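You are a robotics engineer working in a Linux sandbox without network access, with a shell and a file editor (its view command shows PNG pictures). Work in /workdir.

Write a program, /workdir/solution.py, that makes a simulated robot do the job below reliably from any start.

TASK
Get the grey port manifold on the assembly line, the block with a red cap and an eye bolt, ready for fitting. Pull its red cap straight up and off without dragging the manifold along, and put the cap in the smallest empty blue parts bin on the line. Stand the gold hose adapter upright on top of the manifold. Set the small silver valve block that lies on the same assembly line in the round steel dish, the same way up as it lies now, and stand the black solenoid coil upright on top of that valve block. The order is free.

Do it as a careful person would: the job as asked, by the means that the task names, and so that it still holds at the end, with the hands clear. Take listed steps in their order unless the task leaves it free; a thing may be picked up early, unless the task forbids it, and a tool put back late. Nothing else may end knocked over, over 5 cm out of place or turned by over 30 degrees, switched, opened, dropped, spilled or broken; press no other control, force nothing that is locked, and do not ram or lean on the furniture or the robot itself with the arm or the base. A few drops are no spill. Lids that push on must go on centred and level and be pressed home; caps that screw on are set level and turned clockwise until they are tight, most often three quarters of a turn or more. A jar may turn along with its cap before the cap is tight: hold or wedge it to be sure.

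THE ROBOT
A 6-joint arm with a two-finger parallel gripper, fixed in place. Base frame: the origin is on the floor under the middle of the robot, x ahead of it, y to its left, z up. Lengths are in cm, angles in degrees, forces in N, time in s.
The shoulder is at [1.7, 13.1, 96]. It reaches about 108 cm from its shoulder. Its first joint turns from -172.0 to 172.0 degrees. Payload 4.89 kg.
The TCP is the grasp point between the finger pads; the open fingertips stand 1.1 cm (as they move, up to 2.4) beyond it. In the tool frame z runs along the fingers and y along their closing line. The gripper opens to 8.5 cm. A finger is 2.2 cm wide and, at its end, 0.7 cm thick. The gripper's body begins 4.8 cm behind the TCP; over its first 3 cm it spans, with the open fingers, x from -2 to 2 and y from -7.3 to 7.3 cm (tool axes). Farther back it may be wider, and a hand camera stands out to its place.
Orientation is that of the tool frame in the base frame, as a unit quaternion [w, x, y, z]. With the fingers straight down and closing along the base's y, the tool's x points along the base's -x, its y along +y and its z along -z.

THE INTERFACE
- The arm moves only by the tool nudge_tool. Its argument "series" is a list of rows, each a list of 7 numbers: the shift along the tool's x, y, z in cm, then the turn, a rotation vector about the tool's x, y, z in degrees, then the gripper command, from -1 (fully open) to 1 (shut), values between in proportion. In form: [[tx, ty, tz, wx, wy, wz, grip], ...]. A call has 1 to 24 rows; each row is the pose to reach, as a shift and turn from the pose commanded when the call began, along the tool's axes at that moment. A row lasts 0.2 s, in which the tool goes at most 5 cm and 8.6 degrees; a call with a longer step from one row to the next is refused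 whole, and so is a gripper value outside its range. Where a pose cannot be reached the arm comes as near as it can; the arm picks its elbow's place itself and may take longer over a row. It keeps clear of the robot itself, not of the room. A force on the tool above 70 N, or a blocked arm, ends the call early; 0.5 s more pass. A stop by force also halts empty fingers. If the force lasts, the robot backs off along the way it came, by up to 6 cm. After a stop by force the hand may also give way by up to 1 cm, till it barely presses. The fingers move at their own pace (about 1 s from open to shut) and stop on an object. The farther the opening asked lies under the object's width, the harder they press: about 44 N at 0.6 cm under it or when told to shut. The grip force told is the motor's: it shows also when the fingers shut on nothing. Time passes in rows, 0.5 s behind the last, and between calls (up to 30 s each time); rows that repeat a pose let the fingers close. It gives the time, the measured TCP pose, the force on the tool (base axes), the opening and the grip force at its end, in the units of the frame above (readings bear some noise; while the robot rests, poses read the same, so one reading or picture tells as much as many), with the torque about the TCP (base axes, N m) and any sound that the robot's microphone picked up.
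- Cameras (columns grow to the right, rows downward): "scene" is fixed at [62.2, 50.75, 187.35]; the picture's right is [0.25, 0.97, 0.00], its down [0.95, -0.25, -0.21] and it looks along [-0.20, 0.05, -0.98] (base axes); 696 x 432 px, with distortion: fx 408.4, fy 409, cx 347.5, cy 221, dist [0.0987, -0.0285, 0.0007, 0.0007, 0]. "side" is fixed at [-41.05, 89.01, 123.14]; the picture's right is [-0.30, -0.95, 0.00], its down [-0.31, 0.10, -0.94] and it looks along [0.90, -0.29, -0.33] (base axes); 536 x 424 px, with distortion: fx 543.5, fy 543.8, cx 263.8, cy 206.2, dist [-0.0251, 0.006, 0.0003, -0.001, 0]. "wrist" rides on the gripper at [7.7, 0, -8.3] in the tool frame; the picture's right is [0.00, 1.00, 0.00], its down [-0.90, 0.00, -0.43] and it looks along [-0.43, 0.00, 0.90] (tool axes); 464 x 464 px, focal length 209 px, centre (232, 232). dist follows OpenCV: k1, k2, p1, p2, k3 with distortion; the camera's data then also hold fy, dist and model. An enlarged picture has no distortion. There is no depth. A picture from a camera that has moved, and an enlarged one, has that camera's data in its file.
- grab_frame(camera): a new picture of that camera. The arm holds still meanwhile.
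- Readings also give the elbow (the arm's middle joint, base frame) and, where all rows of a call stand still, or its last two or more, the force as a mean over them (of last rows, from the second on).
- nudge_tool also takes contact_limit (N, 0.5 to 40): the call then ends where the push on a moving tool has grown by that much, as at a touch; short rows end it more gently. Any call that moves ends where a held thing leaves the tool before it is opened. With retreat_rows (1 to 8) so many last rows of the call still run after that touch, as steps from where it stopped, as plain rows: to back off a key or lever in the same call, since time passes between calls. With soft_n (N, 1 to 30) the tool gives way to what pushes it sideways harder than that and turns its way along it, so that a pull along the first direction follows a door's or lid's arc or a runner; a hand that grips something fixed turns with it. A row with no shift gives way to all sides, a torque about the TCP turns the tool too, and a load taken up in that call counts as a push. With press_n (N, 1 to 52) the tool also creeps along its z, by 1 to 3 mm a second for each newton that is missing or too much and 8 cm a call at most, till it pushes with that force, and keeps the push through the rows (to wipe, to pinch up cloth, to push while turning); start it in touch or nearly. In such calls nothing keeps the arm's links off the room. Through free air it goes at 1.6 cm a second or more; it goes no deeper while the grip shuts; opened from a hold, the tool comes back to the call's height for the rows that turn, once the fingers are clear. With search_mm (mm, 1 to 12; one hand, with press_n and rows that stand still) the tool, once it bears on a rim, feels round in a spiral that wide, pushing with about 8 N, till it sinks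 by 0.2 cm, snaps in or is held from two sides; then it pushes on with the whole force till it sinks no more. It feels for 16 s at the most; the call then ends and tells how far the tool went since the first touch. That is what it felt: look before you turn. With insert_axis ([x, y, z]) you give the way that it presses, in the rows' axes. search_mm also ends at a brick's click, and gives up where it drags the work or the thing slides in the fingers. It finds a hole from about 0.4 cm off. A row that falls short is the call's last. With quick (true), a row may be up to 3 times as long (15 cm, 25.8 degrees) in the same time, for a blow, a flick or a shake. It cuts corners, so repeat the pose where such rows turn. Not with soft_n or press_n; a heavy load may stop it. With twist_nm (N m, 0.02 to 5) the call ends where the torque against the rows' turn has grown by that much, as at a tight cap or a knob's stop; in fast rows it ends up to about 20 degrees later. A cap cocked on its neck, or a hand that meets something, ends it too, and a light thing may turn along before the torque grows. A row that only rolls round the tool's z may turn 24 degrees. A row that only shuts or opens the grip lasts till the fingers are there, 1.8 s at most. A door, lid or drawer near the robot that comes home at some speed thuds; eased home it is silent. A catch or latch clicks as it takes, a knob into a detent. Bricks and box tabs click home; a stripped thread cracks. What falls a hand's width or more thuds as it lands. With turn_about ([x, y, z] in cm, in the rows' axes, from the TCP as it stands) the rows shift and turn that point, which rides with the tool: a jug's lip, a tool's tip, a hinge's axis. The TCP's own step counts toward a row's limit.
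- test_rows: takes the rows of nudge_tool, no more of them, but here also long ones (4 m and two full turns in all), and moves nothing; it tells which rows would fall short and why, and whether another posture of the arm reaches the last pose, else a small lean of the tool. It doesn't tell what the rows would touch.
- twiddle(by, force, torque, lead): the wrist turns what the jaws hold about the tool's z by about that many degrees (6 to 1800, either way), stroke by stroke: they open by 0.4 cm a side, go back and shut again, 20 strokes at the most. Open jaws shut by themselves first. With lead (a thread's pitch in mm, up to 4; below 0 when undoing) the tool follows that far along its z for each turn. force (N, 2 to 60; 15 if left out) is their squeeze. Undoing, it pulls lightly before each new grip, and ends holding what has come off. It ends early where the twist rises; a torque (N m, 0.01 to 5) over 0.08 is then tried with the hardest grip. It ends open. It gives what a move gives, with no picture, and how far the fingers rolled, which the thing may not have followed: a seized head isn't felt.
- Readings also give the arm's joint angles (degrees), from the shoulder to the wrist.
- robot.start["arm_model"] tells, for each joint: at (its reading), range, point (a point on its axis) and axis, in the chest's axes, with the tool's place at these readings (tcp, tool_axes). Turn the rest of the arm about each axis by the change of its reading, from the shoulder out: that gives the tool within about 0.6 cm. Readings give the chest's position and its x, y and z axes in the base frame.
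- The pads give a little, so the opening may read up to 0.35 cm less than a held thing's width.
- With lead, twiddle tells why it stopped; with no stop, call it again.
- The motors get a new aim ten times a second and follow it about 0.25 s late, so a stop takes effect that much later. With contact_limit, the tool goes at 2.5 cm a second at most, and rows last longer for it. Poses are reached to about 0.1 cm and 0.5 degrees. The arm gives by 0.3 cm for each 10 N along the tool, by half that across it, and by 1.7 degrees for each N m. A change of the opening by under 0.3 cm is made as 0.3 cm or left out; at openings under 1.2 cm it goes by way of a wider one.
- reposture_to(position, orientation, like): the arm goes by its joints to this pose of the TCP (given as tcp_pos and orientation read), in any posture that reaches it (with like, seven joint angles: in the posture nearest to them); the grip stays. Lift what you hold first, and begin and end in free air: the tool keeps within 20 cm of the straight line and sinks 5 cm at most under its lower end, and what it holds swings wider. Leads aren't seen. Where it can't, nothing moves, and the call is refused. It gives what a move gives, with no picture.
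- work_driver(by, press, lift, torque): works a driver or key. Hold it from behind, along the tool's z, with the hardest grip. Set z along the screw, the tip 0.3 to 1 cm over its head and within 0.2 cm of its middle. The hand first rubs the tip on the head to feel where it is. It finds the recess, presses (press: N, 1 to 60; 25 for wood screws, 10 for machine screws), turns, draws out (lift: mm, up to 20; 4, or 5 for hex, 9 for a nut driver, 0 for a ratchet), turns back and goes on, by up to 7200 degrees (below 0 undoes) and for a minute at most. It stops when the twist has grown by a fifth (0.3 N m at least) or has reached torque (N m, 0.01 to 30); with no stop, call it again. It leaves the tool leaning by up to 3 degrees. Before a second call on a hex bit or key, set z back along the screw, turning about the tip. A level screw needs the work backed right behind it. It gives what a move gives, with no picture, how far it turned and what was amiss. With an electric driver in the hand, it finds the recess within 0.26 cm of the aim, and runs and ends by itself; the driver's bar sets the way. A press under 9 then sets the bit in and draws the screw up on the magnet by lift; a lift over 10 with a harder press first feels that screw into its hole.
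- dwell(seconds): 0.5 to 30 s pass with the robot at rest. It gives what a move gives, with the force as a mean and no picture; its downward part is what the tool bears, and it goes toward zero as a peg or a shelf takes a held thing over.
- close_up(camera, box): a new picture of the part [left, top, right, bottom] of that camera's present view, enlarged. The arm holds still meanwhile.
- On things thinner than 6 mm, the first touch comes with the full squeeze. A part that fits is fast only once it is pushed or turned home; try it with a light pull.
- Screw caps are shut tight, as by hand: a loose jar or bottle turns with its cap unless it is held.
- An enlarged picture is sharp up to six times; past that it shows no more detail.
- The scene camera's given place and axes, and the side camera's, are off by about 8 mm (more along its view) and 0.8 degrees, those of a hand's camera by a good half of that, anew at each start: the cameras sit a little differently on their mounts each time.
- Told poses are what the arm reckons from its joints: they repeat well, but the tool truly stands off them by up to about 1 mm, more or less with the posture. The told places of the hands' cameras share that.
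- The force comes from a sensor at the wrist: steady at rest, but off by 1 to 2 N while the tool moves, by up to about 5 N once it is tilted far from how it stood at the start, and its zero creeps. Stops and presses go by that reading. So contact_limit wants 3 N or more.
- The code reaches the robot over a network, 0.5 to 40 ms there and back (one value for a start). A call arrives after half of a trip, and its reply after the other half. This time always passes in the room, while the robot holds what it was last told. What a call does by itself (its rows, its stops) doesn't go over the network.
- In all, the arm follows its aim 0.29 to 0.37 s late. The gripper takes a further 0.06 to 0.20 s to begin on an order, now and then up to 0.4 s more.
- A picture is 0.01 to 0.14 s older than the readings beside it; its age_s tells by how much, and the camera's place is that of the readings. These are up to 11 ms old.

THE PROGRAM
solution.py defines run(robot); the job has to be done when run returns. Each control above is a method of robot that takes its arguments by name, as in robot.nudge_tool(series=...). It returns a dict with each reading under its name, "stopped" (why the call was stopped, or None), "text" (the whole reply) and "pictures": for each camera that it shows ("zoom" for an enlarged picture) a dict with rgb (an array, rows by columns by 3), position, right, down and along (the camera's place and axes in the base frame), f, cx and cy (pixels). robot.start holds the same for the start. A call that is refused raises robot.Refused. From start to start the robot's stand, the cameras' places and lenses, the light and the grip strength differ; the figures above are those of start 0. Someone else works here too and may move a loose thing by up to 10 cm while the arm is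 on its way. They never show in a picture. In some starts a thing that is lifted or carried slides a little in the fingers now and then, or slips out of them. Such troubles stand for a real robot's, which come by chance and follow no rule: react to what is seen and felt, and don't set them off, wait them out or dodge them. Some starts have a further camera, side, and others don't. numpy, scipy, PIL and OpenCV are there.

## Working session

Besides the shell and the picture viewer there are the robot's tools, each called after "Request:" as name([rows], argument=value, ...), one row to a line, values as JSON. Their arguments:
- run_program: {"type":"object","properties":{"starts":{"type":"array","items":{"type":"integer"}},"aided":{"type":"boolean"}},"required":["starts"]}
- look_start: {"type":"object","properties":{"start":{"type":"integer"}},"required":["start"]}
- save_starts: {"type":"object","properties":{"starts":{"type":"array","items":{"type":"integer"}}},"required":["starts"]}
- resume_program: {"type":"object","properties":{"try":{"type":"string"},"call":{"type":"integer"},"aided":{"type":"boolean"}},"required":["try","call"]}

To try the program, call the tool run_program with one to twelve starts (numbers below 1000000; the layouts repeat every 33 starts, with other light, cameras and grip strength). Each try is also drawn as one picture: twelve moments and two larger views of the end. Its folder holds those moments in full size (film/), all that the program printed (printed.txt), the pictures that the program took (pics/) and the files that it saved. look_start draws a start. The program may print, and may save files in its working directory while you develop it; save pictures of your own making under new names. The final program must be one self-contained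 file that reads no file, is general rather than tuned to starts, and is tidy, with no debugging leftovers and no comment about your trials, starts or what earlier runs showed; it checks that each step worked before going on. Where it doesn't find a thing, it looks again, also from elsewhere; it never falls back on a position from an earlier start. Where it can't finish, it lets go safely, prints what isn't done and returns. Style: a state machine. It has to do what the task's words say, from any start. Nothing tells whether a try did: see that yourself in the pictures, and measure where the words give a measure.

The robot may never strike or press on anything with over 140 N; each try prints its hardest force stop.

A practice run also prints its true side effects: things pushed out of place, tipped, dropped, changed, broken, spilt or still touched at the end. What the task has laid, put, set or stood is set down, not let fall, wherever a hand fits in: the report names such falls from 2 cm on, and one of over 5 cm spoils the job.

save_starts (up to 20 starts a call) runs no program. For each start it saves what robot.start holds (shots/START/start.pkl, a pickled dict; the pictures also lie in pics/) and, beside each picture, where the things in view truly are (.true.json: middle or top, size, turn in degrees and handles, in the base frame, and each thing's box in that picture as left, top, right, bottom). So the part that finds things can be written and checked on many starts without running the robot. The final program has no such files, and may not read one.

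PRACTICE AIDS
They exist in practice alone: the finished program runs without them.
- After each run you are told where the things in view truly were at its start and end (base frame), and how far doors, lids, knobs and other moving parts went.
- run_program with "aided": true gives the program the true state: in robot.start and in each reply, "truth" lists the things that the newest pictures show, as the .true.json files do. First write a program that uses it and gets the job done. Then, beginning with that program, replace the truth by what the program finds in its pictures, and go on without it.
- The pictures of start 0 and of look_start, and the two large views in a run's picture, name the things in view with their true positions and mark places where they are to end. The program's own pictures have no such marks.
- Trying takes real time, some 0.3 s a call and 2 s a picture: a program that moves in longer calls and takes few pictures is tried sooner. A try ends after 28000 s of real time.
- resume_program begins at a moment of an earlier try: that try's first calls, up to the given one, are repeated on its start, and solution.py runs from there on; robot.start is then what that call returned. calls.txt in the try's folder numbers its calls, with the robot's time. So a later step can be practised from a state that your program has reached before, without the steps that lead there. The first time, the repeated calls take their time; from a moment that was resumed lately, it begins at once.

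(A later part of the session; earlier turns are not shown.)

```bash
cd /workdir; wc -l src/*.py dev/*.py dev/*.sh; cat src/a_head.py src/b_models.py
```

```text
   138 src/a_head.py
   182 src/b_models.py
   256 src/c_vision.py
    96 src/d_arm.py
   114 src/e_scene.py
   161 src/f_plan.py
   356 src/g_mission.py
   115 dev/aided1.py
     4 dev/ed.py
    15 dev/ev.py
    35 dev/lib0.py
    17 dev/mont.py
     9 dev/show.py
     9 dev/showlog.py
  1303 dev/sol.py
    14 dev/summ.py
    22 dev/summ2.py
    19 dev/t1.py
    20 dev/t2.py
    14 dev/t3.py
    17 dev/t4.py
    20 dev/t5.py
     7 dev/t6.py
     7 dev/tri.py
    24 dev/util.py
    56 dev/wrap.py
     2 dev/build.sh
     3 dev/mk.sh
  3035 total
"""Ready the port manifold, and stack the valve block and its coil in the steel dish.

Things are found by fitting simple solid models to the edges and colours in the wrist camera's
pictures. Grasps and paths are chosen by their clearance from what was found, and a state machine
runs the job. Lengths are in cm, angles in degrees, and poses are 4x4 matrices in the base frame.
"""
import functools
import itertools
from collections import Counter
from dataclasses import dataclass
from enum import Enum, auto

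import cv2
import numpy as np
from scipy.ndimage import gaussian_filter1d
from scipy.optimize import least_squares
from scipy.spatial import ConvexHull
from scipy.spatial.transform import Rotation

X, Y, Z = np.eye(3)


class Trouble(Exception):
    """A step did not work as planned."""


# ---------------------------------------------------------------------------------- geometry

def norm(v):
    return np.linalg.norm(v, axis=-1)


def unit(v):
    return v / np.maximum(norm(v), 1e-12)[..., None]


def turn(axis, degrees):
    return cv2.Rodrigues(np.radians(np.asarray(axis, float) * degrees))[0]


def turn_vector(rotation):
    return Rotation.from_matrix(rotation).as_rotvec(degrees=True)


def angle(a, b):
    return np.degrees(np.arctan2(norm(np.cross(a, b)), a @ b))


def swing(a, b):
    """The smallest rotation that takes direction a to b."""
    return turn(unit(np.cross(a, b) + 1e-9 * np.roll(a, 1)), angle(a, b))


def heading(v):
    return np.degrees(np.arctan2(v[1], v[0]))


def wrapped(degrees):
    return (degrees + 180) % 360 - 180


def frame(rotation=np.eye(3), position=(0, 0, 0)):
    pose = np.eye(4)
    pose[:3, :3], pose[:3, 3] = rotation, position
    return pose


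def inverse(pose):
    return frame(pose[:3, :3].T, -pose[:3, :3].T @ pose[:3, 3])


def apply(pose, points):
    return np.asarray(points, float) @ pose[:3, :3].T + pose[:3, 3]


def shifted(pose, shift):
    return frame(pose[:3, :3], pose[:3, 3] + shift)


def lattice(xs, ys, zs):
    return np.stack(np.meshgrid(xs, ys, zs, indexing="ij"), axis=-1).reshape(-1, 3).astype(float)


def circle(radius, sides=14, centre=(0, 0)):
    a = np.arange(sides) * 2 * np.pi / sides
    return np.c_[np.cos(a), np.sin(a)] * radius + centre


def rectangle(length, width, corner=0.0, steps=3):
    """Outline of a rectangle whose corners are rounded in so many straight steps."""
    arc = np.linspace(0, np.pi / 2, steps + 1)
    quarter = np.c_[np.cos(arc), np.sin(arc)] * corner + [length / 2 - corner, width / 2 - corner]
    half = np.vstack([quarter, quarter[::-1] * (-1, 1)])
    return np.vstack([half, -half])


def loft(*layers, axes=(0, 1, 2)):
    """Corner points of outlines stacked at given heights: (outline, height), ..."""
    points = np.vstack([np.c_[outline, np.full(len(outline), z)] for outline, z in layers])
    return points[:, axes]


class Solid:
    """A convex piece of a thing."""

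    def __init__(self, points, colour="grey"):
        self.colour = colour
        self.hull = hull = ConvexHull(points)
        self.corners = hull.points[hull.vertices]
        self.triangles = hull.points[hull.simplices]
        self.planes = np.unique(hull.equations.round(4), axis=0)

    def edges(self):
        """Yields the two ends of each edge and the normals of the two faces that meet in it."""
        normals = self.hull.equations[:, :3]
        for i, neighbours in enumerate(self.hull.neighbors):
            for k, j in enumerate(neighbours):
                if j > i and normals[i] @ normals[j] < 0.9999:
                    yield (*np.delete(self.triangles[i], k, axis=0), normals[i], normals[j])

    def skin(self):
        """Its corners, and points about a centimetre apart all over its faces."""
        weights = np.array([(i, j, 10 - i - j) for i in range(11) for j in range(11 - i)]) / 10
        points = (weights @ self.triangles).reshape(-1, 3)
        return np.vstack([self.corners, points[np.unique(points // 1.2, True, axis=0)[1]]])

    def distance(self, points):
        """How far the points lie outside (a lower bound), or, if negative, inside."""
        return (points @ self.planes[:, :3].T + self.planes[:, 3]).max(axis=1)

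    def crossed(self, starts, ends):
        """Which of the segments run through the solid."""
        height = starts @ self.planes[:, :3].T + self.planes[:, 3]
        rate = (ends - starts) @ self.planes[:, :3].T
        at = -height / np.where(np.abs(rate) < 1e-9, 1e-9, rate)
        enter = np.where(rate <= -1e-9, at, 0).max(axis=1, initial=0)
        leave = np.where(rate > -1e-9, at, 1).min(axis=1, initial=1)
        return enter < leave


# ---------------------------------------------------------------------------------- the things

COLOURS = ("red", "gold", "blue", "black")


@dataclass
class Mark:
    """A round hole or spot in a face."""
    centre: tuple
    normal: np.ndarray
    radius: float
    colour: str = "grey"


@dataclass
class Pinch:
    """A place where the finger pads can close on a thing."""
    point: tuple
    axis: np.ndarray
    width: float


@dataclass(eq=False)
class Model:
    """A thing's shape in its own frame, whose origin is the middle of its foot."""
    name: str
    solids: list
    marks: list = ()
    pinches: list = ()
    walls: list = ()        # what a hollow thing is made of
    deck: float = None      # the height at which other things stand in it or on it
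    period: float = 360     # the turn after which it looks the same; 0 if it is round
    spacing: float = 0.25   # between the points of its edges
    slack: float = 0.11     # how far its edges may lie from the true ones

    def __post_init__(self):
        self.body = self.walls or self.solids
        self.corners = np.vstack([solid.corners for solid in self.solids])
        self.skin = np.vstack([solid.skin() for solid in self.solids])
        self.middle = Z * self.corners[:, 2].max() / 2
        self.radius = norm(self.corners - self.middle).max()
        edges, patches = [], []
        for index, solid in enumerate(self.solids):
            for a, b, left, right in solid.edges():
                count = int(norm(b - a) / self.spacing + 0.6)
                edges += [(a + (b - a) * (k + 0.5) / count, unit(b - a), left, right,
                           unit(left + right), index, solid.colour) for k in range(count)]
            if solid.colour in COLOURS:
                patches += [(triangle.mean(axis=0), plane[:3], index, COLOURS.index(solid.colour))
                            for triangle, plane in zip(solid.triangles, solid.hull.equations)]
        for mark in self.marks:
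            centre, u = np.array(mark.centre, float), np.roll(mark.normal, 1)
            index = np.argmin([abs(solid.distance(centre[None])[0]) for solid in self.solids])
            for c, s in circle(1.0, max(8, int(2 * np.pi * mark.radius / self.spacing))):
                outward = c * u + s * np.cross(mark.normal, u)
                edges.append((centre + mark.radius * outward, np.cross(mark.normal, outward),
                              mark.normal, mark.normal, outward, index, mark.colour))
        self.edges = [np.array(column) for column in zip(*edges)]
        self.patches = [np.array(column) for column in zip(*patches)]

    def rested(self, up, yaw):
        """Its pose when it rests on the origin with that one of its directions pointing up."""
        rotation = turn(Z, yaw) @ swing(up, Z)
        position = -rotation @ self.middle
        position[2] = -(self.corners @ rotation[2]).min()
        return frame(rotation, position)

    def stances(self, tumbled=False):
        """The ways in which it may rest that differ to the eye."""
        ups = [Z] if not tumbled else [Z, -Z, Y] + [-Y, X, -X] * (self.period == 360)
        return [self.rested(up, yaw) for up in ups
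                for yaw in range(0, max(self.period, 1) if up[2] else 360, 15)]


def hollow(foot, rim, height, deck):
    """The floor and the walls of a vessel with these outlines."""
    sides = [[k - 1, k] for k in range(len(rim))]
    return [Solid(loft((foot, 0), (foot, deck)))] + [
        Solid(loft((foot[s], 0), (0.9 * foot[s], 0), (rim[s], height), (0.85 * rim[s], height)))
        for s in sides]


def round_pinches(height, width):
    return [Pinch((0, 0, height), np.append(axis, 0), width) for axis in circle(1.0, 24)[:12]]


def bin_solids(length, width, height):
    rim, lip = rectangle(length, width, 1.0), height - 0.9
    foot = rectangle(length - 0.75 * height, width - 0.75 * height, 0.8)
    return [loft((rim, lip), (rim, height)), loft((foot, 0), (0.88 * rim, lip))]


def bin_model(length, width, height):
    foot = rectangle(length - 0.6 * height, width - 0.6 * height, steps=0)
    return Model("parts bin", [Solid(points, "blue") for points in bin_solids(length, width, height)],
                 walls=hollow(foot, rectangle(length, width, steps=0), height, 0.3),
                 deck=0.3, period=180, spacing=0.5, slack=0.35)


EYE, PORT = (-3.3, 0.0), np.array([3.0, 0.0, 5.6])
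MANIFOLD = Model("manifold", [
    Solid(loft((rectangle(12, 9, 0.7), 0), (rectangle(11.9, 8.9, 0.7), 5.6))),
    Solid(loft((circle(1.3, centre=EYE), 5.6), (circle(0.8, centre=EYE), 6.6))),
    Solid(loft(*[(circle(r, 16, (EYE[0], 8.95)), y)
                 for r, y in ((2.1, -0.55), (2.5, -0.25), (2.5, 0.25), (2.1, 0.55))],
               axes=(0, 2, 1))),
], deck=5.6, spacing=0.4)

CAP = Model("red cap", [
    Solid(loft((circle(1.65), 0), (circle(1.65), 0.35)), "red"),
    Solid(loft((circle(1.33), 0.35), (circle(1.24), 2.2)), "red"),
], pinches=round_pinches(1.4, 3.3) + [Pinch((0, 0, 1.1), Z, 2.2)], period=0, spacing=0.2)

ADAPTER = Model("hose adapter", [
    Solid(loft((circle(1.56, 6), 0), (circle(1.56, 6), 0.9)), "gold"),
    Solid(loft((circle(1.06), 0.9), (circle(1.06), 3.05), (circle(0.72), 3.8)), "gold"),
], [Mark((0, 0, 3.8), Z, 0.5)], round_pinches(2.3, 2.1), period=60, spacing=0.15)

COIL = Model("solenoid coil", [
    Solid(loft(*[(rectangle(side, side, 0.7), z)
                 for side, z in ((4.15, 0), (4.4, 0.13), (4.4, 5.07), (4.15, 5.2))]), "black"),
    Solid(loft((rectangle(2.8, 2.8, 0.15, 1), -2.2), (rectangle(2.7, 2.7, 0.15, 1), -3.35),
               axes=(0, 2, 1)) + 2.6 * Z),
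], pinches=[Pinch((0, 0, 3), X, 4.4), Pinch((0, -0.6, 2.6), Y, 5.6), Pinch((0, 0, 2.6), Z, 5.2)])

BLOCK = Model("valve block", [
    Solid(loft((rectangle(7, 5, 0.3, 1), 0), (rectangle(7, 5, 0.3, 1), 5))),
    Solid(loft(*[(circle(1.2, 6, (0, 2.5)), x) for x in (-4.1, -3.5)], axes=(2, 0, 1)), "gold"),
], [Mark((x, 0, 5), Z, 0.57, "black") for x in (-1.3, 1.3)]
    + [Mark((x, y, 5), Z, 0.3) for x in (-2.7, 2.7) for y in (-1.7, 1.7)],
    [Pinch((x, 0, 2.6), axis, 5.0) for x in (-0.8, 0, 0.8) for axis in (Y, Z)], deck=5.0)

DISH = Model("steel dish", [Solid(loft((circle(6.6, 32), 0), (circle(7.4, 32), 4.15)))],
             [Mark((0, 0, 1.4), Z, 6.28)], walls=hollow(circle(6.8, 16), circle(7.6, 16), 4.2, 1.4),
             deck=1.4, period=0, spacing=0.4, slack=0.15)


# ---------------------------------------------------------------------------------- the hand

FULL_OPENING, FINGER_WIDTH = 8.5, 2.2
FINGERS_DOWN = np.diag([-1.0, 1.0, -1.0])


def hand_rotation(yaw, tilt, roll=0.0):
    """Fingers down, the camera behind them as seen along the yaw, the wrist tilted back."""
    return turn(Z, yaw) @ turn(Y, -tilt) @ turn(X, roll) @ FINGERS_DOWN


def hand_angles(poses):
    """Yaw, tilt and roll of the hand, for one pose or for many."""
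    x, y, z = (poses[..., :3, :3] @ FINGERS_DOWN).T
    return np.array([heading(x), np.degrees(np.arcsin(x[2].clip(-1, 1))), heading((z[2], y[2]))])


def fingertip(opening):
    """How far the fingertips stand beyond the TCP: they swing forward as they shut."""
    return 5.715 * np.sqrt(1 - (0.645 - (FULL_OPENING - opening) / 11.43) ** 2) - 3.27


@functools.lru_cache(None)
def hand_model(opening):
    """Fingers, linkage, body, wrist and, last, the camera, in the tool frame."""
    y, z = opening / 2, fingertip(opening)
    crank = (6.2 - 0.08 * (FULL_OPENING - opening), -8.7 + 0.28 * (FULL_OPENING - opening))

    def link(half_width, *joints):
        outline = np.vstack([circle(0.55, 8, joint) for joint in joints])
        return loft((outline, -half_width), (outline, half_width), axes=(2, 0, 1))

    finger = [lattice((-FINGER_WIDTH / 2, FINGER_WIDTH / 2), (y, y + 0.75), (z - 3.75, z)),
              link(1.35, (y + 0.9, z - 2.2), (y + 0.75, z - 4.45), (y + 2.55, z - 5.1)),
              link(1.95, (y + 0.75, z - 4.45), (1.3, -7.75)),
              link(1.35, (y + 2.55, z - 5.1), crank)]
    body = [loft((rectangle(4.0, 5.0), -4.8), (rectangle(4.0, 7.8), -6.7), (circle(3.9, 12), -10)),
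            loft((circle(3.9, 12), -10), (circle(4.2, 12), -18)),
            loft((circle(5.5, 6), -18), (circle(5.5, 6), -30)),
            lattice((-6.2, -3.5), (-1.8, 1.8), (-12.0, -8.3)),
            lattice(*[(-1.4, 1.4)] * 3) @ turn(Y, -25).T + (8.3, 0, -9.6)]
    return Model("hand", [Solid(p) for p in finger + [f * (1, -1, 1) for f in finger] + body],
                 spacing=9)
```

```bash
cd /workdir; cat src/c_vision.py src/d_arm.py
```

```text
# ---------------------------------------------------------------------------------- seeing

DIRECTIONS = 8      # of edges, told apart in a search
GOOD_FIT = 0.62     # the score from which a thing counts as seen


class View:
    """One picture, with its camera and with the screens: posed solids that may hide things."""

    def __init__(self, picture, mount=np.eye(4), screens=()):
        self.told = frame(np.c_[picture["right"], picture["down"], picture["along"]],
                          picture["position"])
        self.mount, self.screens = mount, screens
        self.focal, self.centre = picture["f"], np.array([picture["cx"], picture["cy"]]) - 0.5
        rgb = cv2.GaussianBlur(picture["rgb"].astype(np.float32), (0, 0), 0.7)
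        self.size = np.array(rgb.shape[1::-1])
        self.tone, light = np.log(rgb + 20), rgb.mean(axis=2)
        r, g, b = np.moveaxis(rgb / (rgb.sum(axis=2, keepdims=True) + 25), 2, 0)
        red = np.minimum(r - g - 0.15, r - b + 0.15) / 0.15
        strengths = {"red": red,
                     "gold": np.minimum((np.minimum(g, r - 0.04) - b - 0.05) / 0.1, 2 - red),
                     "blue": (b - r - 0.08) / 0.16,
                     "black": (0.55 - light / np.percentile(light, 90)) / 0.3}
        self.colour = np.clip(np.dstack([strengths[c] for c in COLOURS]), 0, 1).astype(np.float32)

    @property
    def camera(self):
        return self.told @ self.mount

    @property
    def eye(self):
        return self.camera[:3, 3]

    def project(self, points):
        local = apply(inverse(self.camera), points)
        return local[..., :2] / np.maximum(local[..., 2:], 1e-3) * self.focal + self.centre

    def ray(self, pixel):
        return unit(self.camera[:3, :3] @ np.append(pixel - self.centre, self.focal))

    def sees(self, points):
        """Which points lie in the picture with no screen before them."""
        pixels = self.project(points)
        seen = ((pixels >= 2) & (pixels < self.size - 3)).all(axis=-1)
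        for pose, solids in self.screens:
            local, eye = apply(inverse(pose), points), apply(inverse(pose), self.eye)
            local += 0.15 * unit(eye - local)
            for solid in solids:
                seen &= ~solid.crossed(local, eye)
        return seen

    @staticmethod
    def sample(image, pixels):
        return cv2.remap(image, np.clip(pixels, -9, 9999).astype(np.float32), None,
                         cv2.INTER_LINEAR, borderMode=cv2.BORDER_REPLICATE)

    def blobs(self, colour, least):
        """The pixels of each patch of a colour, the largest first."""
        mask = (self.colour[..., COLOURS.index(colour)] > 0.5).astype(np.uint8)
        count, labels, stats, _ = cv2.connectedComponentsWithStats(mask)
        blobs = [np.argwhere(labels == k)[:, ::-1] for k in range(1, count) if stats[k, 4] >= least]
        return sorted(blobs, key=len, reverse=True)

    def features(self, tolerance):
        """For each pixel: the edges within the tolerance, by direction, and then its colours."""
        dx, dy = (cv2.Sobel(self.tone, -1, *order) / 8 for order in ((1, 0), (0, 1)))
        energy = (dx * dx + dy * dy).mean(axis=2)
        twice = np.arctan2((-2 * dx * dy).mean(axis=2), (dy * dy - dx * dx).mean(axis=2))
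        disc = cv2.getStructuringElement(cv2.MORPH_ELLIPSE, (2 * tolerance + 1,) * 2)
        edges = np.dstack([
            cv2.blur(cv2.dilate(energy / (energy + 0.018 ** 2) * np.cos(twice - a).clip(0) ** 2, disc),
                     (3, 3)) for a in np.arange(DIRECTIONS) * 2 * np.pi / DIRECTIONS])
        return np.dstack([edges - 0.6 * edges.mean(axis=2, keepdims=True), self.colour])


def unhidden(model, points, owner, eye):
    """Which of the model's points are not behind another part of it, seen from the eye."""
    seen = np.ones(len(points), bool)
    for index, solid in enumerate(model.solids):
        seen &= (owner == index) | ~solid.crossed(points + 0.03 * unit(eye - points), eye)
    return seen


def outline(model, pose, eye):
    """The model's edges that show from the eye: points, tangents, outward directions, and the
    index of the colour that ends at each, or -1."""
    points, tangents, left, right, outward, owner, colours = model.edges
    eye = apply(inverse(pose), eye)
    sight = unit(eye - points)
    facing = np.c_[(left * sight).sum(axis=1), (right * sight).sum(axis=1)] > 0.02
    bend = (left * right).sum(axis=1)
    border = (facing.sum(axis=1) == 1) | (facing[:, 0] & (bend > 0.9999))
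    crease = facing.all(axis=1) & (bend < 0.55) & (colours != "blue")
    seen = (border | crease) & unhidden(model, points, owner, eye)
    colour = (colours[:, None] == COLOURS) @ np.arange(1, len(COLOURS) + 1) - 1
    for index, solid in enumerate(model.solids):
        if solid.colour in COLOURS:
            backed = solid.crossed(points + 0.05 * outward, points - 30 * sight) & (owner != index)
            seen &= ~(border & backed & (colours == solid.colour))
    return (apply(pose, points[seen]), tangents[seen] @ pose[:3, :3].T,
            outward[seen] @ pose[:3, :3].T, np.where(border, colour, -1)[seen])


def tints(model, pose, eye):
    """Points on the model's coloured faces that show from the eye, and their colours' indices."""
    if not model.patches:
        return np.zeros((0, 3)), np.zeros(0, int)
    points, normals, owner, colours = model.patches
    eye = apply(inverse(pose), eye)
    seen = ((normals * unit(eye - points)).sum(axis=1) > 0.3) & unhidden(model, points, owner, eye)
    return apply(pose, points[seen]), colours[seen]


class EdgeMatch:
    """The edges that a picture has near the outline of a model at a pose."""

    def __init__(self, view, model, pose, reach):
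        points, tangents, outward, colour = outline(model, pose, view.eye)
        seen = view.sees(points) & view.sees(points + 0.15 * outward)
        self.view, self.share, self.usable = view, seen.sum() / max(len(seen), 1), seen.sum() >= 8
        if not self.usable:
            return
        self.points, colour = points[seen], colour[seen]
        pixels = view.project(self.points)
        slope = np.dstack([view.project(self.points + 0.01 * a) - pixels for a in (X, Y, Z)]) * 100
        along = unit(np.einsum("nij,nj->ni", slope, tangents[seen]))
        across = along[:, ::-1] * (1, -1)
        across *= np.sign(np.einsum("ni,nij,nj->n", across, slope, outward[seen]) + 1e-9)[:, None]
        gradient = np.einsum("ni,nij->nj", across, slope)
        scale = norm(gradient)[:, None]
        self.gradient, self.pixel = unit(gradient), 1 / np.median(scale)

        step = max(0.7 * self.pixel, 0.02)
        offsets = np.arange(-int(reach / step) - 4, int(reach / step) + 5) * step
        lines = pixels[:, None] + offsets[:, None] * (across * scale)[:, None]
        sideways = (along * scale)[:, None] * max(self.pixel, 0.04)

        def slopes(image):
            profile = sum(view.sample(image, lines + k * sideways) for k in range(-2, 3)) / 5
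            return gaussian_filter1d(profile, 1.0, axis=1, order=1)

        plain = np.sqrt((slopes(view.tone) ** 2).mean(axis=2)) / 0.012
        tinted = -slopes(view.colour)[np.arange(len(colour)), :, colour] / 0.06
        response = np.where((colour >= 0)[:, None], tinted, plain)
        before, here, after = response[:, :-2], response[:, 1:-1], response[:, 2:]
        peak = (here > before) & (here >= after) & (here > 0)
        fine = 0.5 * (before - after) / np.minimum(before - 2 * here + after, -1e-6)
        self.offsets = offsets[1:-1] + np.where(peak, fine, 0) * step
        self.strength = np.where(peak, here ** 2 / (here ** 2 + 1), 0)

    def pull(self, expected, spread):
        """For each point, the offset of its likely edge, and how far to trust that."""
        spread = max(spread, 0.7 * self.pixel)
        weights = self.strength * np.exp(-0.5 * ((self.offsets - expected[:, None]) / spread) ** 2)
        total = weights.sum(axis=1) + 1e-9
        return (weights * self.offsets).sum(axis=1) / total, total / (total + 0.2)


@dataclass
class Fit:
    pose: np.ndarray
    score: float    # how much of what should show of the model does, 0 to 1
    share: float    # how much of its outline is in view


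def rate(views, model, pose):
    """How well the views bear out the model at the pose."""
    scores, shares = [], []
    for view in views:
        match, score = EdgeMatch(view, model, pose, model.slack + 0.1), 0.0
        if match.usable:
            near = np.abs(match.offsets) < max(model.slack, 1.1 * match.pixel)
            score = np.minimum(1, 1.5 * (match.strength * near).max(axis=1)).mean()
            points, colours = tints(model, pose, view.eye)
            seen = view.sees(points)
            if seen.sum() >= 3:
                values = view.sample(view.colour, view.project(points[seen])[None])[0]
                score *= min(1, (values[np.arange(seen.sum()), colours[seen]] > 0.4).mean() / 0.8)
        scores.append(score)
        shares.append(match.share)
    return Fit(pose, np.dot(scores, shares) / (sum(shares) + 1e-9), np.mean(shares))


RESTING = (3, 3, 0, 0, 0, 30)
UPRIGHT = (3, 3, 3, 0, 0, 30)
FREE = (3, 3, 3, 30, 30, 30)
MOUNT_PLAY = (0.5, 0.5, 0.5, 0.6, 0.6, 0.6)


def fit(views, model, pose, play=RESTING, axes=np.eye(3), reach=0.8, calibrate=False):
    """Draws the model onto the edges in the views. The play says how far it may shift along and
    turn about the axes. To calibrate, the camera's mount is fitted too, and set in the views."""
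    play = np.r_[play, np.multiply(MOUNT_PLAY, calibrate)] + 1e-4
    play[[3, 4, 5, 9, 10, 11]] *= np.pi / 180
    prior, gone = np.diag(play ** -2.0), np.zeros(12)
    if model.period == 0:
        spin = pose[:3, 2] @ axes
        prior[3:6, 3:6] += 1e6 * np.outer(spin, spin)
    for spread in np.geomspace(reach / 2, model.slack / 2, 9 if calibrate else 5):
        middle, terms = apply(pose, model.middle), []
        for view in views:
            match = EdgeMatch(view, model, pose, 2.5 * spread)
            if match.usable:
                g, points, lens = match.gradient, match.points, view.camera[:3, :3]
                terms.append((match, np.c_[g @ axes, np.cross(points - middle, g) @ axes,
                                           -g @ lens, -np.cross(points - view.eye, g) @ lens]))
        step = np.zeros(12)
        for _ in range(5):
            matrix, vector = prior.copy(), -prior @ gone
            for match, rows in terms:
                offset, trust = match.pull(rows @ step, spread)
                weighted = rows.T * trust / (0.1 + spread) ** 2
                matrix += weighted @ rows
                vector += weighted @ offset
            step = np.linalg.solve(matrix, vector)
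        gone += step
        twist = turn(axes @ step[3:6], 180 / np.pi)
        pose = frame(twist, middle + axes @ step[:3] - twist @ middle) @ pose
        if calibrate:
            for view in views:
                view.mount = view.mount @ frame(turn(step[9:], 180 / np.pi), step[6:9])
    return rate(views, model, pose)


def search(view, model, stances, places, keep=6):
    """The likeliest poses of the model, in any of the stances at any of the places."""
    places = places[view.sees(places + model.middle)]
    if not len(places):
        return []
    features = view.features(max(1, round(0.4 * view.focal / np.median(norm(places - view.eye)))))
    tiles, found = np.unique(places // 12, axis=0, return_inverse=True)[1].ravel(), []
    for tile, stance in itertools.product(range(tiles.max() + 1), stances):
        here = places[tiles == tile]
        pose, shifts = shifted(stance, here.mean(axis=0)), here - here.mean(axis=0)

        def mean_feature(points, channels):
            some = np.linspace(0, len(points) - 1, min(len(points), 60)).astype(int)
            pixels = view.project(points[some] + shifts[:, None]).round().clip(0, view.size - 1)
            columns, rows = pixels.astype(int).T
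            return features[rows, columns, channels[some, None]].mean(axis=0)

        points, tangents, _, _ = outline(model, pose, view.eye)
        direction = heading((view.project(points + 0.05 * tangents) - view.project(points)).T)
        score = mean_feature(points, (direction * DIRECTIONS / 180).round().astype(int) % DIRECTIONS)
        points, colours = tints(model, pose, view.eye)
        if len(points) >= 3:
            score *= 0.3 + 0.9 * mean_feature(points, DIRECTIONS + colours)
        found.append((score.max(), shifted(pose, shifts[score.argmax()])))
    best = []
    for _, pose in sorted(found, key=lambda entry: -entry[0]):
        if len(best) < keep and not any(norm(pose[:3, 3] - other[:3, 3]) < 1.5 and norm(
                turn_vector(pose[:3, :3].T @ other[:3, :3])) < 25 for other in best):
            best.append(pose)
    return best


# ---------------------------------------------------------------------------------- the arm

def stepping(poses, pace):
    """Poses along straight paths through these, at most the pace and 6 degrees apart. The hand
    turns the way that does not take it through facing the robot."""
    steps = []
    for pair in zip(poses, poses[1:]):
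        a, b = (np.r_[pose[:3, 3], hand_angles(pose)] for pose in pair)
        for end in (a, b):
            end[3] = heading(end) + wrapped(end[3] - heading(end))
        count = int(np.ceil(max(norm((b - a)[:3]) / pace, norm((b - a)[3:]) / 6) - 0.01))
        steps += [frame(hand_rotation(*s[3:]), s[:3]) for s in np.linspace(a, b, count + 1)[1:]]
    return steps


class Arm:
    """Works the robot's controls and keeps its latest readings."""

    def __init__(self, robot):
        self.robot = robot
        self.read(robot.start)
        self.wide = View(robot.start["pictures"]["wrist"])
        self.lens, self.mount = inverse(self.pose) @ self.wide.camera, np.eye(4)
        self.asked, self.held_width = FULL_OPENING, 0.0

    def read(self, reply):
        self.pose = frame(Rotation.from_quat(np.roll(reply["orientation"], -1)).as_matrix(),
                          reply["tcp_pos"])
        self.opening, self.force = reply["grip_width"], np.array(reply["contact_force"])
        return reply

    @property
    def holding(self):
        return 0 < 0.6 * self.held_width < self.opening

    def rows(self, poses):
        return [[*np.r_[step[:3, 3], turn_vector(step[:3, :3])].tolist(),
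                 1 - 2 * self.asked / FULL_OPENING] for step in inverse(self.pose) @ np.array(poses)]

    def can_follow(self, *poses):
        steps = stepping([self.pose, *poses], 8.0) or [self.pose]
        steps = steps[::-(len(steps) // 24 + 1)][::-1]
        return "fall short" not in self.robot.test_rows(series=self.rows(steps))["text"]

    def send(self, poses, **options):
        """Runs one series of rows, and tells whether it was stopped."""
        reply = self.read(self.robot.nudge_tool(series=self.rows(poses), **options))
        if self.held_width and not self.holding:
            raise Trouble("it slipped out of the fingers")
        return bool(reply["stopped"])

    def feel(self, *poses, pace=1.0, **options):
        """Moves through the poses until something stops the hand, and tells whether it did."""
        for _ in range(3):
            steps = stepping([self.pose, *poses], pace)
            for first in range(0, len(steps), 24):
                if self.send(steps[first:first + 24], **options):
                    return True
            miss, poses = inverse(poses[-1]) @ self.pose, poses[-1:]
            error = max(norm(miss[:3, 3]), norm(turn_vector(miss[:3, :3])) / 5)
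            if error < 0.12:
                break
        if error > 0.8:
            raise Trouble("the arm did not reach its pose")
        return False

    def move(self, *poses, pace=3.0, **options):
        if self.feel(*poses, pace=pace, **options):
            raise Trouble("the hand met something on its way")

    def open_to(self, width):
        if abs(width - self.asked) > 0.1:
            self.asked, self.held_width = width, 0.0
            self.send([self.pose])

    def rest(self, seconds):
        self.read(self.robot.dwell(seconds=seconds))

    def aimed(self, point, distance, yaw, tilt):
        """The hand's pose with the point that far from the camera, a little above the fingers."""
        rotation = hand_rotation(yaw, tilt)
        return frame(rotation, point - rotation @ apply(self.lens, distance * unit(Z - 0.15 * Y)))

    def picture(self, point=None, radius=None):
        """The wrist camera's whole picture, or its part round a point, enlarged."""
        if point is None:
            return self.robot.grab_frame(camera="wrist")["pictures"]["wrist"]
        self.wide.told = self.pose @ self.lens @ self.mount
        pixels = self.wide.project(point + radius * unit(lattice(*[(-1, 0, 1)] * 3)))
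        low, high, size = pixels.min(axis=0), pixels.max(axis=0), self.wide.size.min()
        side = int(np.clip((high - low).max(), size / 6 + 1, size))
        corner = np.clip((low + high - side) / 2, 0, self.wide.size - side).astype(int)
        box = [*corner.tolist(), *(corner + side).tolist()]
        return self.robot.close_up(camera="wrist", box=box)["pictures"]["zoom"]
```

```bash
cd /workdir; cat src/e_scene.py src/f_plan.py
```

```text
# ---------------------------------------------------------------------------------- the line

OVERHANG, HEADROOM = 5.0, 6.8   # machinery may stick out this far over the belt, from this height
TOUCH = 1000.0                  # the cost of running into something


@dataclass(eq=False)
class Thing:
    model: Model
    pose: np.ndarray

    @property
    def centre(self):
        return apply(self.pose, self.model.middle)


class Line:
    """The free strip of the belt, between its front edge and the machinery, and the things on it.
    In its frame, x runs across from the front edge, y runs along, and z is up from the belt."""

    def __init__(self, views, manifold):
        steps = np.arange(-55, 55, 0.5)
        offsets = lattice(steps, steps, [0])
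        seen, bare = np.zeros((2, len(offsets)), bool)
        for view in views:
            points = manifold.pose[:3, 3] + offsets
            visible = view.sees(points)
            tone = view.sample(view.tone, view.project(points).reshape(len(steps), -1, 2)).reshape(-1, 3)
            beside = tone[visible & (np.abs(norm(offsets) - 11) < 3)]
            tone = tone - np.median(beside[beside.sum(axis=1) >= np.median(beside.sum(axis=1))], axis=0)
            seen |= visible
            bare |= visible & (np.abs(tone.mean(axis=1)) < 0.25) & (np.ptp(tone, axis=1) < 0.07)

        def profile(cells, yaw):
            return np.histogram(offsets[cells] @ turn(Z, yaw)[:, 0], np.arange(-50, 50.5, 1))[0]

        yaws = heading(manifold.centre) + np.arange(-90, 90, 0.5)
        self.facing = max(yaws, key=lambda yaw: (profile(bare, yaw) ** 2).sum())
        covered = profile(bare, self.facing) < 0.5 * profile(seen, self.facing)
        front, back = -covered[:50][::-1].argmax(), covered[50:].argmax()
        if min(-front, back) < 4:
            raise Trouble("the belt cannot be made out")
        self.across = turn(Z, self.facing)[:, 0]
        self.pose = frame(turn(Z, self.facing), manifold.pose[:3, 3] + front * self.across)
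        self.depth, self.things = back - front, [manifold]

    def places(self, point, reach, but=None):
        """Spots round the point where a thing may rest: on the belt, or in or on another thing."""
        steps = np.arange(-reach, reach, 0.6)
        local = lattice(steps, steps, [0])
        local = local[norm(local) < reach] + apply(inverse(self.pose), point) * (1, 1, 0)
        places = apply(self.pose, local[(local[:, 0] > -1) & (local[:, 0] < self.depth + 10)])
        for thing in self.things:
            if thing.model.deck and thing is not but:
                raised = places.copy()
                raised[:, 2] = thing.pose[2, 3] + thing.model.deck
                local = apply(inverse(thing.pose), raised - 0.1 * Z)
                on = np.any([solid.distance(local) < 0 for solid in thing.model.solids], axis=0)
                places[on] = np.maximum(places, raised)[on]
        return places

    def gaps(self, points, but, margin):
        """How near the points come to each part of the things that they come near to at all."""
        gaps = []
        for thing in self.things:
            near = points[norm(points - thing.centre) < thing.model.radius + margin]
            if len(near) and thing is not but:
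                near = apply(inverse(thing.pose), near)
                gaps += [solid.distance(near).min() for solid in thing.model.body]
        return gaps

    def cost(self, points, but, margin):
        """Grows as the points come within the margin of the machinery, the belt or a thing."""
        across, _, height = apply(inverse(self.pose), points).T
        machinery = [(self.depth - across).min(),
                     np.maximum(self.depth - OVERHANG - across, HEADROOM - height).min()]
        solid = [height.min()] + self.gaps(points, but, margin)
        shortfall = np.maximum(margin - np.array(machinery + solid), 0)
        return shortfall @ shortfall + TOUCH * (min(solid) < 0.1)


def measure_bin(views, centre, belt):
    """The blue bin near the centre, shaped to its silhouettes, and whether it is empty."""
    directions, sightings, empty = circle(1.0, 24).T, [], True
    for view in views:
        pixel = view.project(centre)
        blobs = view.blobs("blue", 0.02 * view.size.prod())
        if not blobs:
            return None, False
        sightings.append((view, min(blobs, key=lambda blob: norm(blob.mean(axis=0) - pixel))))

    def pose_of(guess):
        return frame(turn(Z, guess[2]), (guess[0], guess[1], belt))

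    def misfit(guess):
        corners = apply(pose_of(guess), np.vstack(bin_solids(*guess[3:])))
        return np.hstack([((view.project(corners) @ directions).max(axis=0)
                           - (blob @ directions).max(axis=0)) * norm(centre - view.eye) / view.focal
                          for view, blob in sightings])

    best = min((least_squares(misfit, (*centre[:2], yaw, 20, 15, 7), loss="soft_l1", f_scale=0.1,
                              bounds=([-np.inf] * 3 + [8, 8, 3], np.inf)) for yaw in range(0, 180, 45)),
               key=lambda result: result.cost)
    if np.abs(best.fun).mean() > 0.5:
        return None, False
    length, width, height = best.x[3:]
    mouth = apply(pose_of(best.x), lattice(np.arange(1.5 - length / 2, length / 2 - 1.5, 0.25),
                                           np.arange(1.5 - width / 2, width / 2 - 1.5, 0.25), [height]))
    for view in views:
        blue = view.sample(view.colour, view.project(mouth[view.sees(mouth)])[None])[0, :, 2]
        empty &= (blue < 0.3).mean() < 0.02
    return Thing(bin_model(length, width, height), pose_of(best.x)), empty


# ---------------------------------------------------------------------------------- planning

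STAND_OFF = 10.0                        # from how far the hand comes in, and how far it backs off
TAKING_SPARE, LEAVING_SPARE = 2.8, 1.8  # how much wider than a thing the fingers are opened


@dataclass(eq=False)
class Job:
    """To set one thing down in or on another, its carrier."""
    words: str
    thing: Thing
    carrier: Thing
    spots: np.ndarray       # where to, in the carrier's frame; the first is the best
    leeway: float           # how far from there it may end
    upright: bool = True
    yaw_step: int = 15
    set_down: bool = False
    tries: int = 0

    def in_place(self):
        local = inverse(self.carrier.pose) @ self.thing.pose
        corners = apply(local, self.thing.model.corners)
        return (norm((apply(local, self.thing.model.middle) - self.spots[0])[:2]) < self.leeway
                and abs(corners[:, 2].min() - self.spots[0, 2]) < 0.7
                and (angle(local[:3, 2], Z) < 6 or not self.upright))

    def goals(self):
        """Poses for the thing on its carrier, and their costs."""
        up, yaws = Z if self.upright else self.thing.pose[2, :3], range(0, 360, self.yaw_step)
        poses = [shifted(self.thing.model.rested(up, yaw), s) for s in self.spots for yaw in yaws]
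        return self.carrier.pose @ poses, np.repeat(0.3 * norm(self.spots - self.spots[0]), len(yaws))


@dataclass
class Grasp:
    hold: np.ndarray    # the thing's pose in the tool frame
    width: float

    def tool(self, pose):
        return pose @ inverse(self.hold)


def backed(tool, distance):
    return shifted(tool, -distance * tool[:3, 2])


class Planner:
    """Chooses viewpoints, grasps and routes that keep the arm and its load clear."""

    LOOKS = [(0, 10), (55, 5), (-55, 5), (0, 35), (100, 0), (-100, 0), (0, -10), (40, 30), (-40, 30)]

    def __init__(self, arm, line):
        self.arm, self.line = arm, line

    def reachable(self, *poses):
        """Whether the arm gets to these poses, its middle wrist joint keeping off the belt."""
        for tool in poses:
            sideways = np.cross(Z, tool[:3, 3])
            wrist = backed(tool, 24)[:3, 3] + 10 * unit(np.cross(sideways, tool[:3, 2]))
            if wrist[2] < self.line.pose[2, 3] + 9:
                return False
        return self.arm.can_follow(*poses)

    def hand_cost(self, tool, opening, but=None, margin=1.5):
        return self.line.cost(apply(tool, hand_model(round(opening, 1)).skin), but, margin)

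    def sight_cost(self, tool, point, but):
        """Up to 1, as the camera's line of sight to the point passes close by other things."""
        sight = np.linspace(point, (tool @ self.arm.lens)[:3, 3], 40)[3:]
        return np.clip(1 - min(self.line.gaps(sight, but, 1), default=1), 0, 1)

    def viewpoints(self, point, distance, thing=None):
        """Hand poses from which the camera sees the point from about that far."""
        for yaw, tilt in self.LOOKS:
            aimed = self.arm.aimed(point, distance, self.line.facing + yaw, tilt)
            for tool in (shifted(aimed, -out * self.line.across) for out in range(0, 13, 2)):
                if self.hand_cost(tool, FULL_OPENING) < 0.5:
                    if self.sight_cost(tool, point, thing) < 1 and self.reachable(tool):
                        yield tool
                    break

    def awkwardness(self, tools):
        yaw, tilt, roll = hand_angles(tools)
        yaw = wrapped(yaw - self.line.facing)
        too_far = (np.abs(yaw) > 140) | (np.abs(tilt) > 72) | (np.abs(roll) > 40)
        return (yaw / 80) ** 2 + ((tilt - 5) / 30) ** 2 + (roll / 10) ** 2 + TOUCH * too_far

    def access_cost(self, tool, width, spare, thing):
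        """The cost of coming in to the pose, and of closing and opening the fingers there."""
        opening = min(width + spare, FULL_OPENING)
        return self.hand_cost(tool, width, thing, margin=0.4) + sum(
            self.hand_cost(backed(tool, back), opening, thing, margin)
            for back, margin in ((0, 1.0), (2.5, 1.8), (5, 1.8), (STAND_OFF, 1.8)))

    def grasps(self, thing):
        """Yields the ways to take the thing where it is, each with its cost."""
        lowest = apply(thing.pose, thing.model.corners)[:, 2].min()
        for pinch, sign, tilt in itertools.product(thing.model.pinches, (1, -1), range(-70, 55, 5)):
            axis, point = sign * thing.pose[:3, :3] @ pinch.axis, apply(thing.pose, pinch.point)
            rotation = hand_rotation(heading(axis) - 90, tilt)
            rotation = swing(rotation[:, 1], axis) @ rotation
            tool = backed(frame(rotation, point), fingertip(pinch.width) - 1)
            tips = lattice(*np.outer((FINGER_WIDTH, pinch.width), (-0.5, 0.5)), [fingertip(pinch.width)])
            tool[2, 3] += max(0, lowest + 0.4 - apply(tool, tips)[:, 2].min())
            cost = self.awkwardness(tool) + norm(pinch.point[:2])
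            if cost < TOUCH:
                yield cost, Grasp(inverse(tool) @ thing.pose, pinch.width)

    def goal_costs(self, thing, grasp, goals):
        poses, costs = goals
        turned = hand_angles(grasp.tool(poses))[0] - hand_angles(grasp.tool(thing.pose))[0]
        return costs + self.awkwardness(grasp.tool(poses)) + np.abs(wrapped(turned)) / 120

    def best_goal(self, thing, grasp, goals, bound=TOUCH):
        """The cheapest goal for the thing, thus held, and its cost, if that is under the bound."""
        costs, best = self.goal_costs(thing, grasp, goals), None
        for index in np.argsort(costs)[:60]:
            if costs[index] >= bound:
                break
            tool = grasp.tool(goals[0][index])
            cost = costs[index] + self.access_cost(tool, grasp.width, LEAVING_SPARE, thing)
            if cost < bound and self.reachable(tool):
                best, bound = goals[0][index], cost
        return best, bound

    def transfer(self, thing, goals):
        """The best grasp that serves both to take the thing and to set it down at some goal."""
        options, best, bound = [], None, TOUCH
        for cost, grasp in self.grasps(thing):
            tool, least = grasp.tool(thing.pose), self.goal_costs(thing, grasp, goals).min()
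            if least < TOUCH:
                cost += self.access_cost(tool, grasp.width, TAKING_SPARE, thing)
                cost += self.sight_cost(tool, thing.centre, thing)
                options.append((cost + least, cost, grasp, tool))
        for least, cost, grasp, tool in sorted(options, key=lambda option: option[0]):
            if least < bound:
                goal, extra = self.best_goal(thing, grasp, goals, bound - cost)
                if goal is not None and self.reachable(backed(tool, STAND_OFF), tool):
                    best, bound = grasp, cost + extra
        return best

    def route(self, goal, load=None):
        """Waypoints to the goal: out from the machinery if need be, up, across and down."""
        start, skin = self.arm.pose, hand_model(round(self.arm.opening, 1)).skin
        if load:
            skin = np.vstack([skin, apply(inverse(start) @ load.pose, load.model.skin)])
        best, bound = None, TOUCH
        for out, rise in sorted(itertools.product((0, 4, 7, 10), (0, 1.5, 3, 4.5, 7, 10, 15)), key=sum):
            height, cost = max(start[2, 3], goal[2, 3]) + rise, 0.5 * (out + rise)
            aside = shifted(start, -out * self.line.across)
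            way = [aside, *(shifted(p, (height - p[2, 3]) * Z) for p in (aside, goal)), goal]
            for pose in stepping([start, *way], 2.0):
                if cost < bound:
                    cost += self.line.cost(apply(pose, skin), load, margin=2.0)
            if cost < bound and self.reachable(*way):
                best, bound = way, cost
        if best is None:
            raise Trouble("there is no clear way for the hand")
        return best
```

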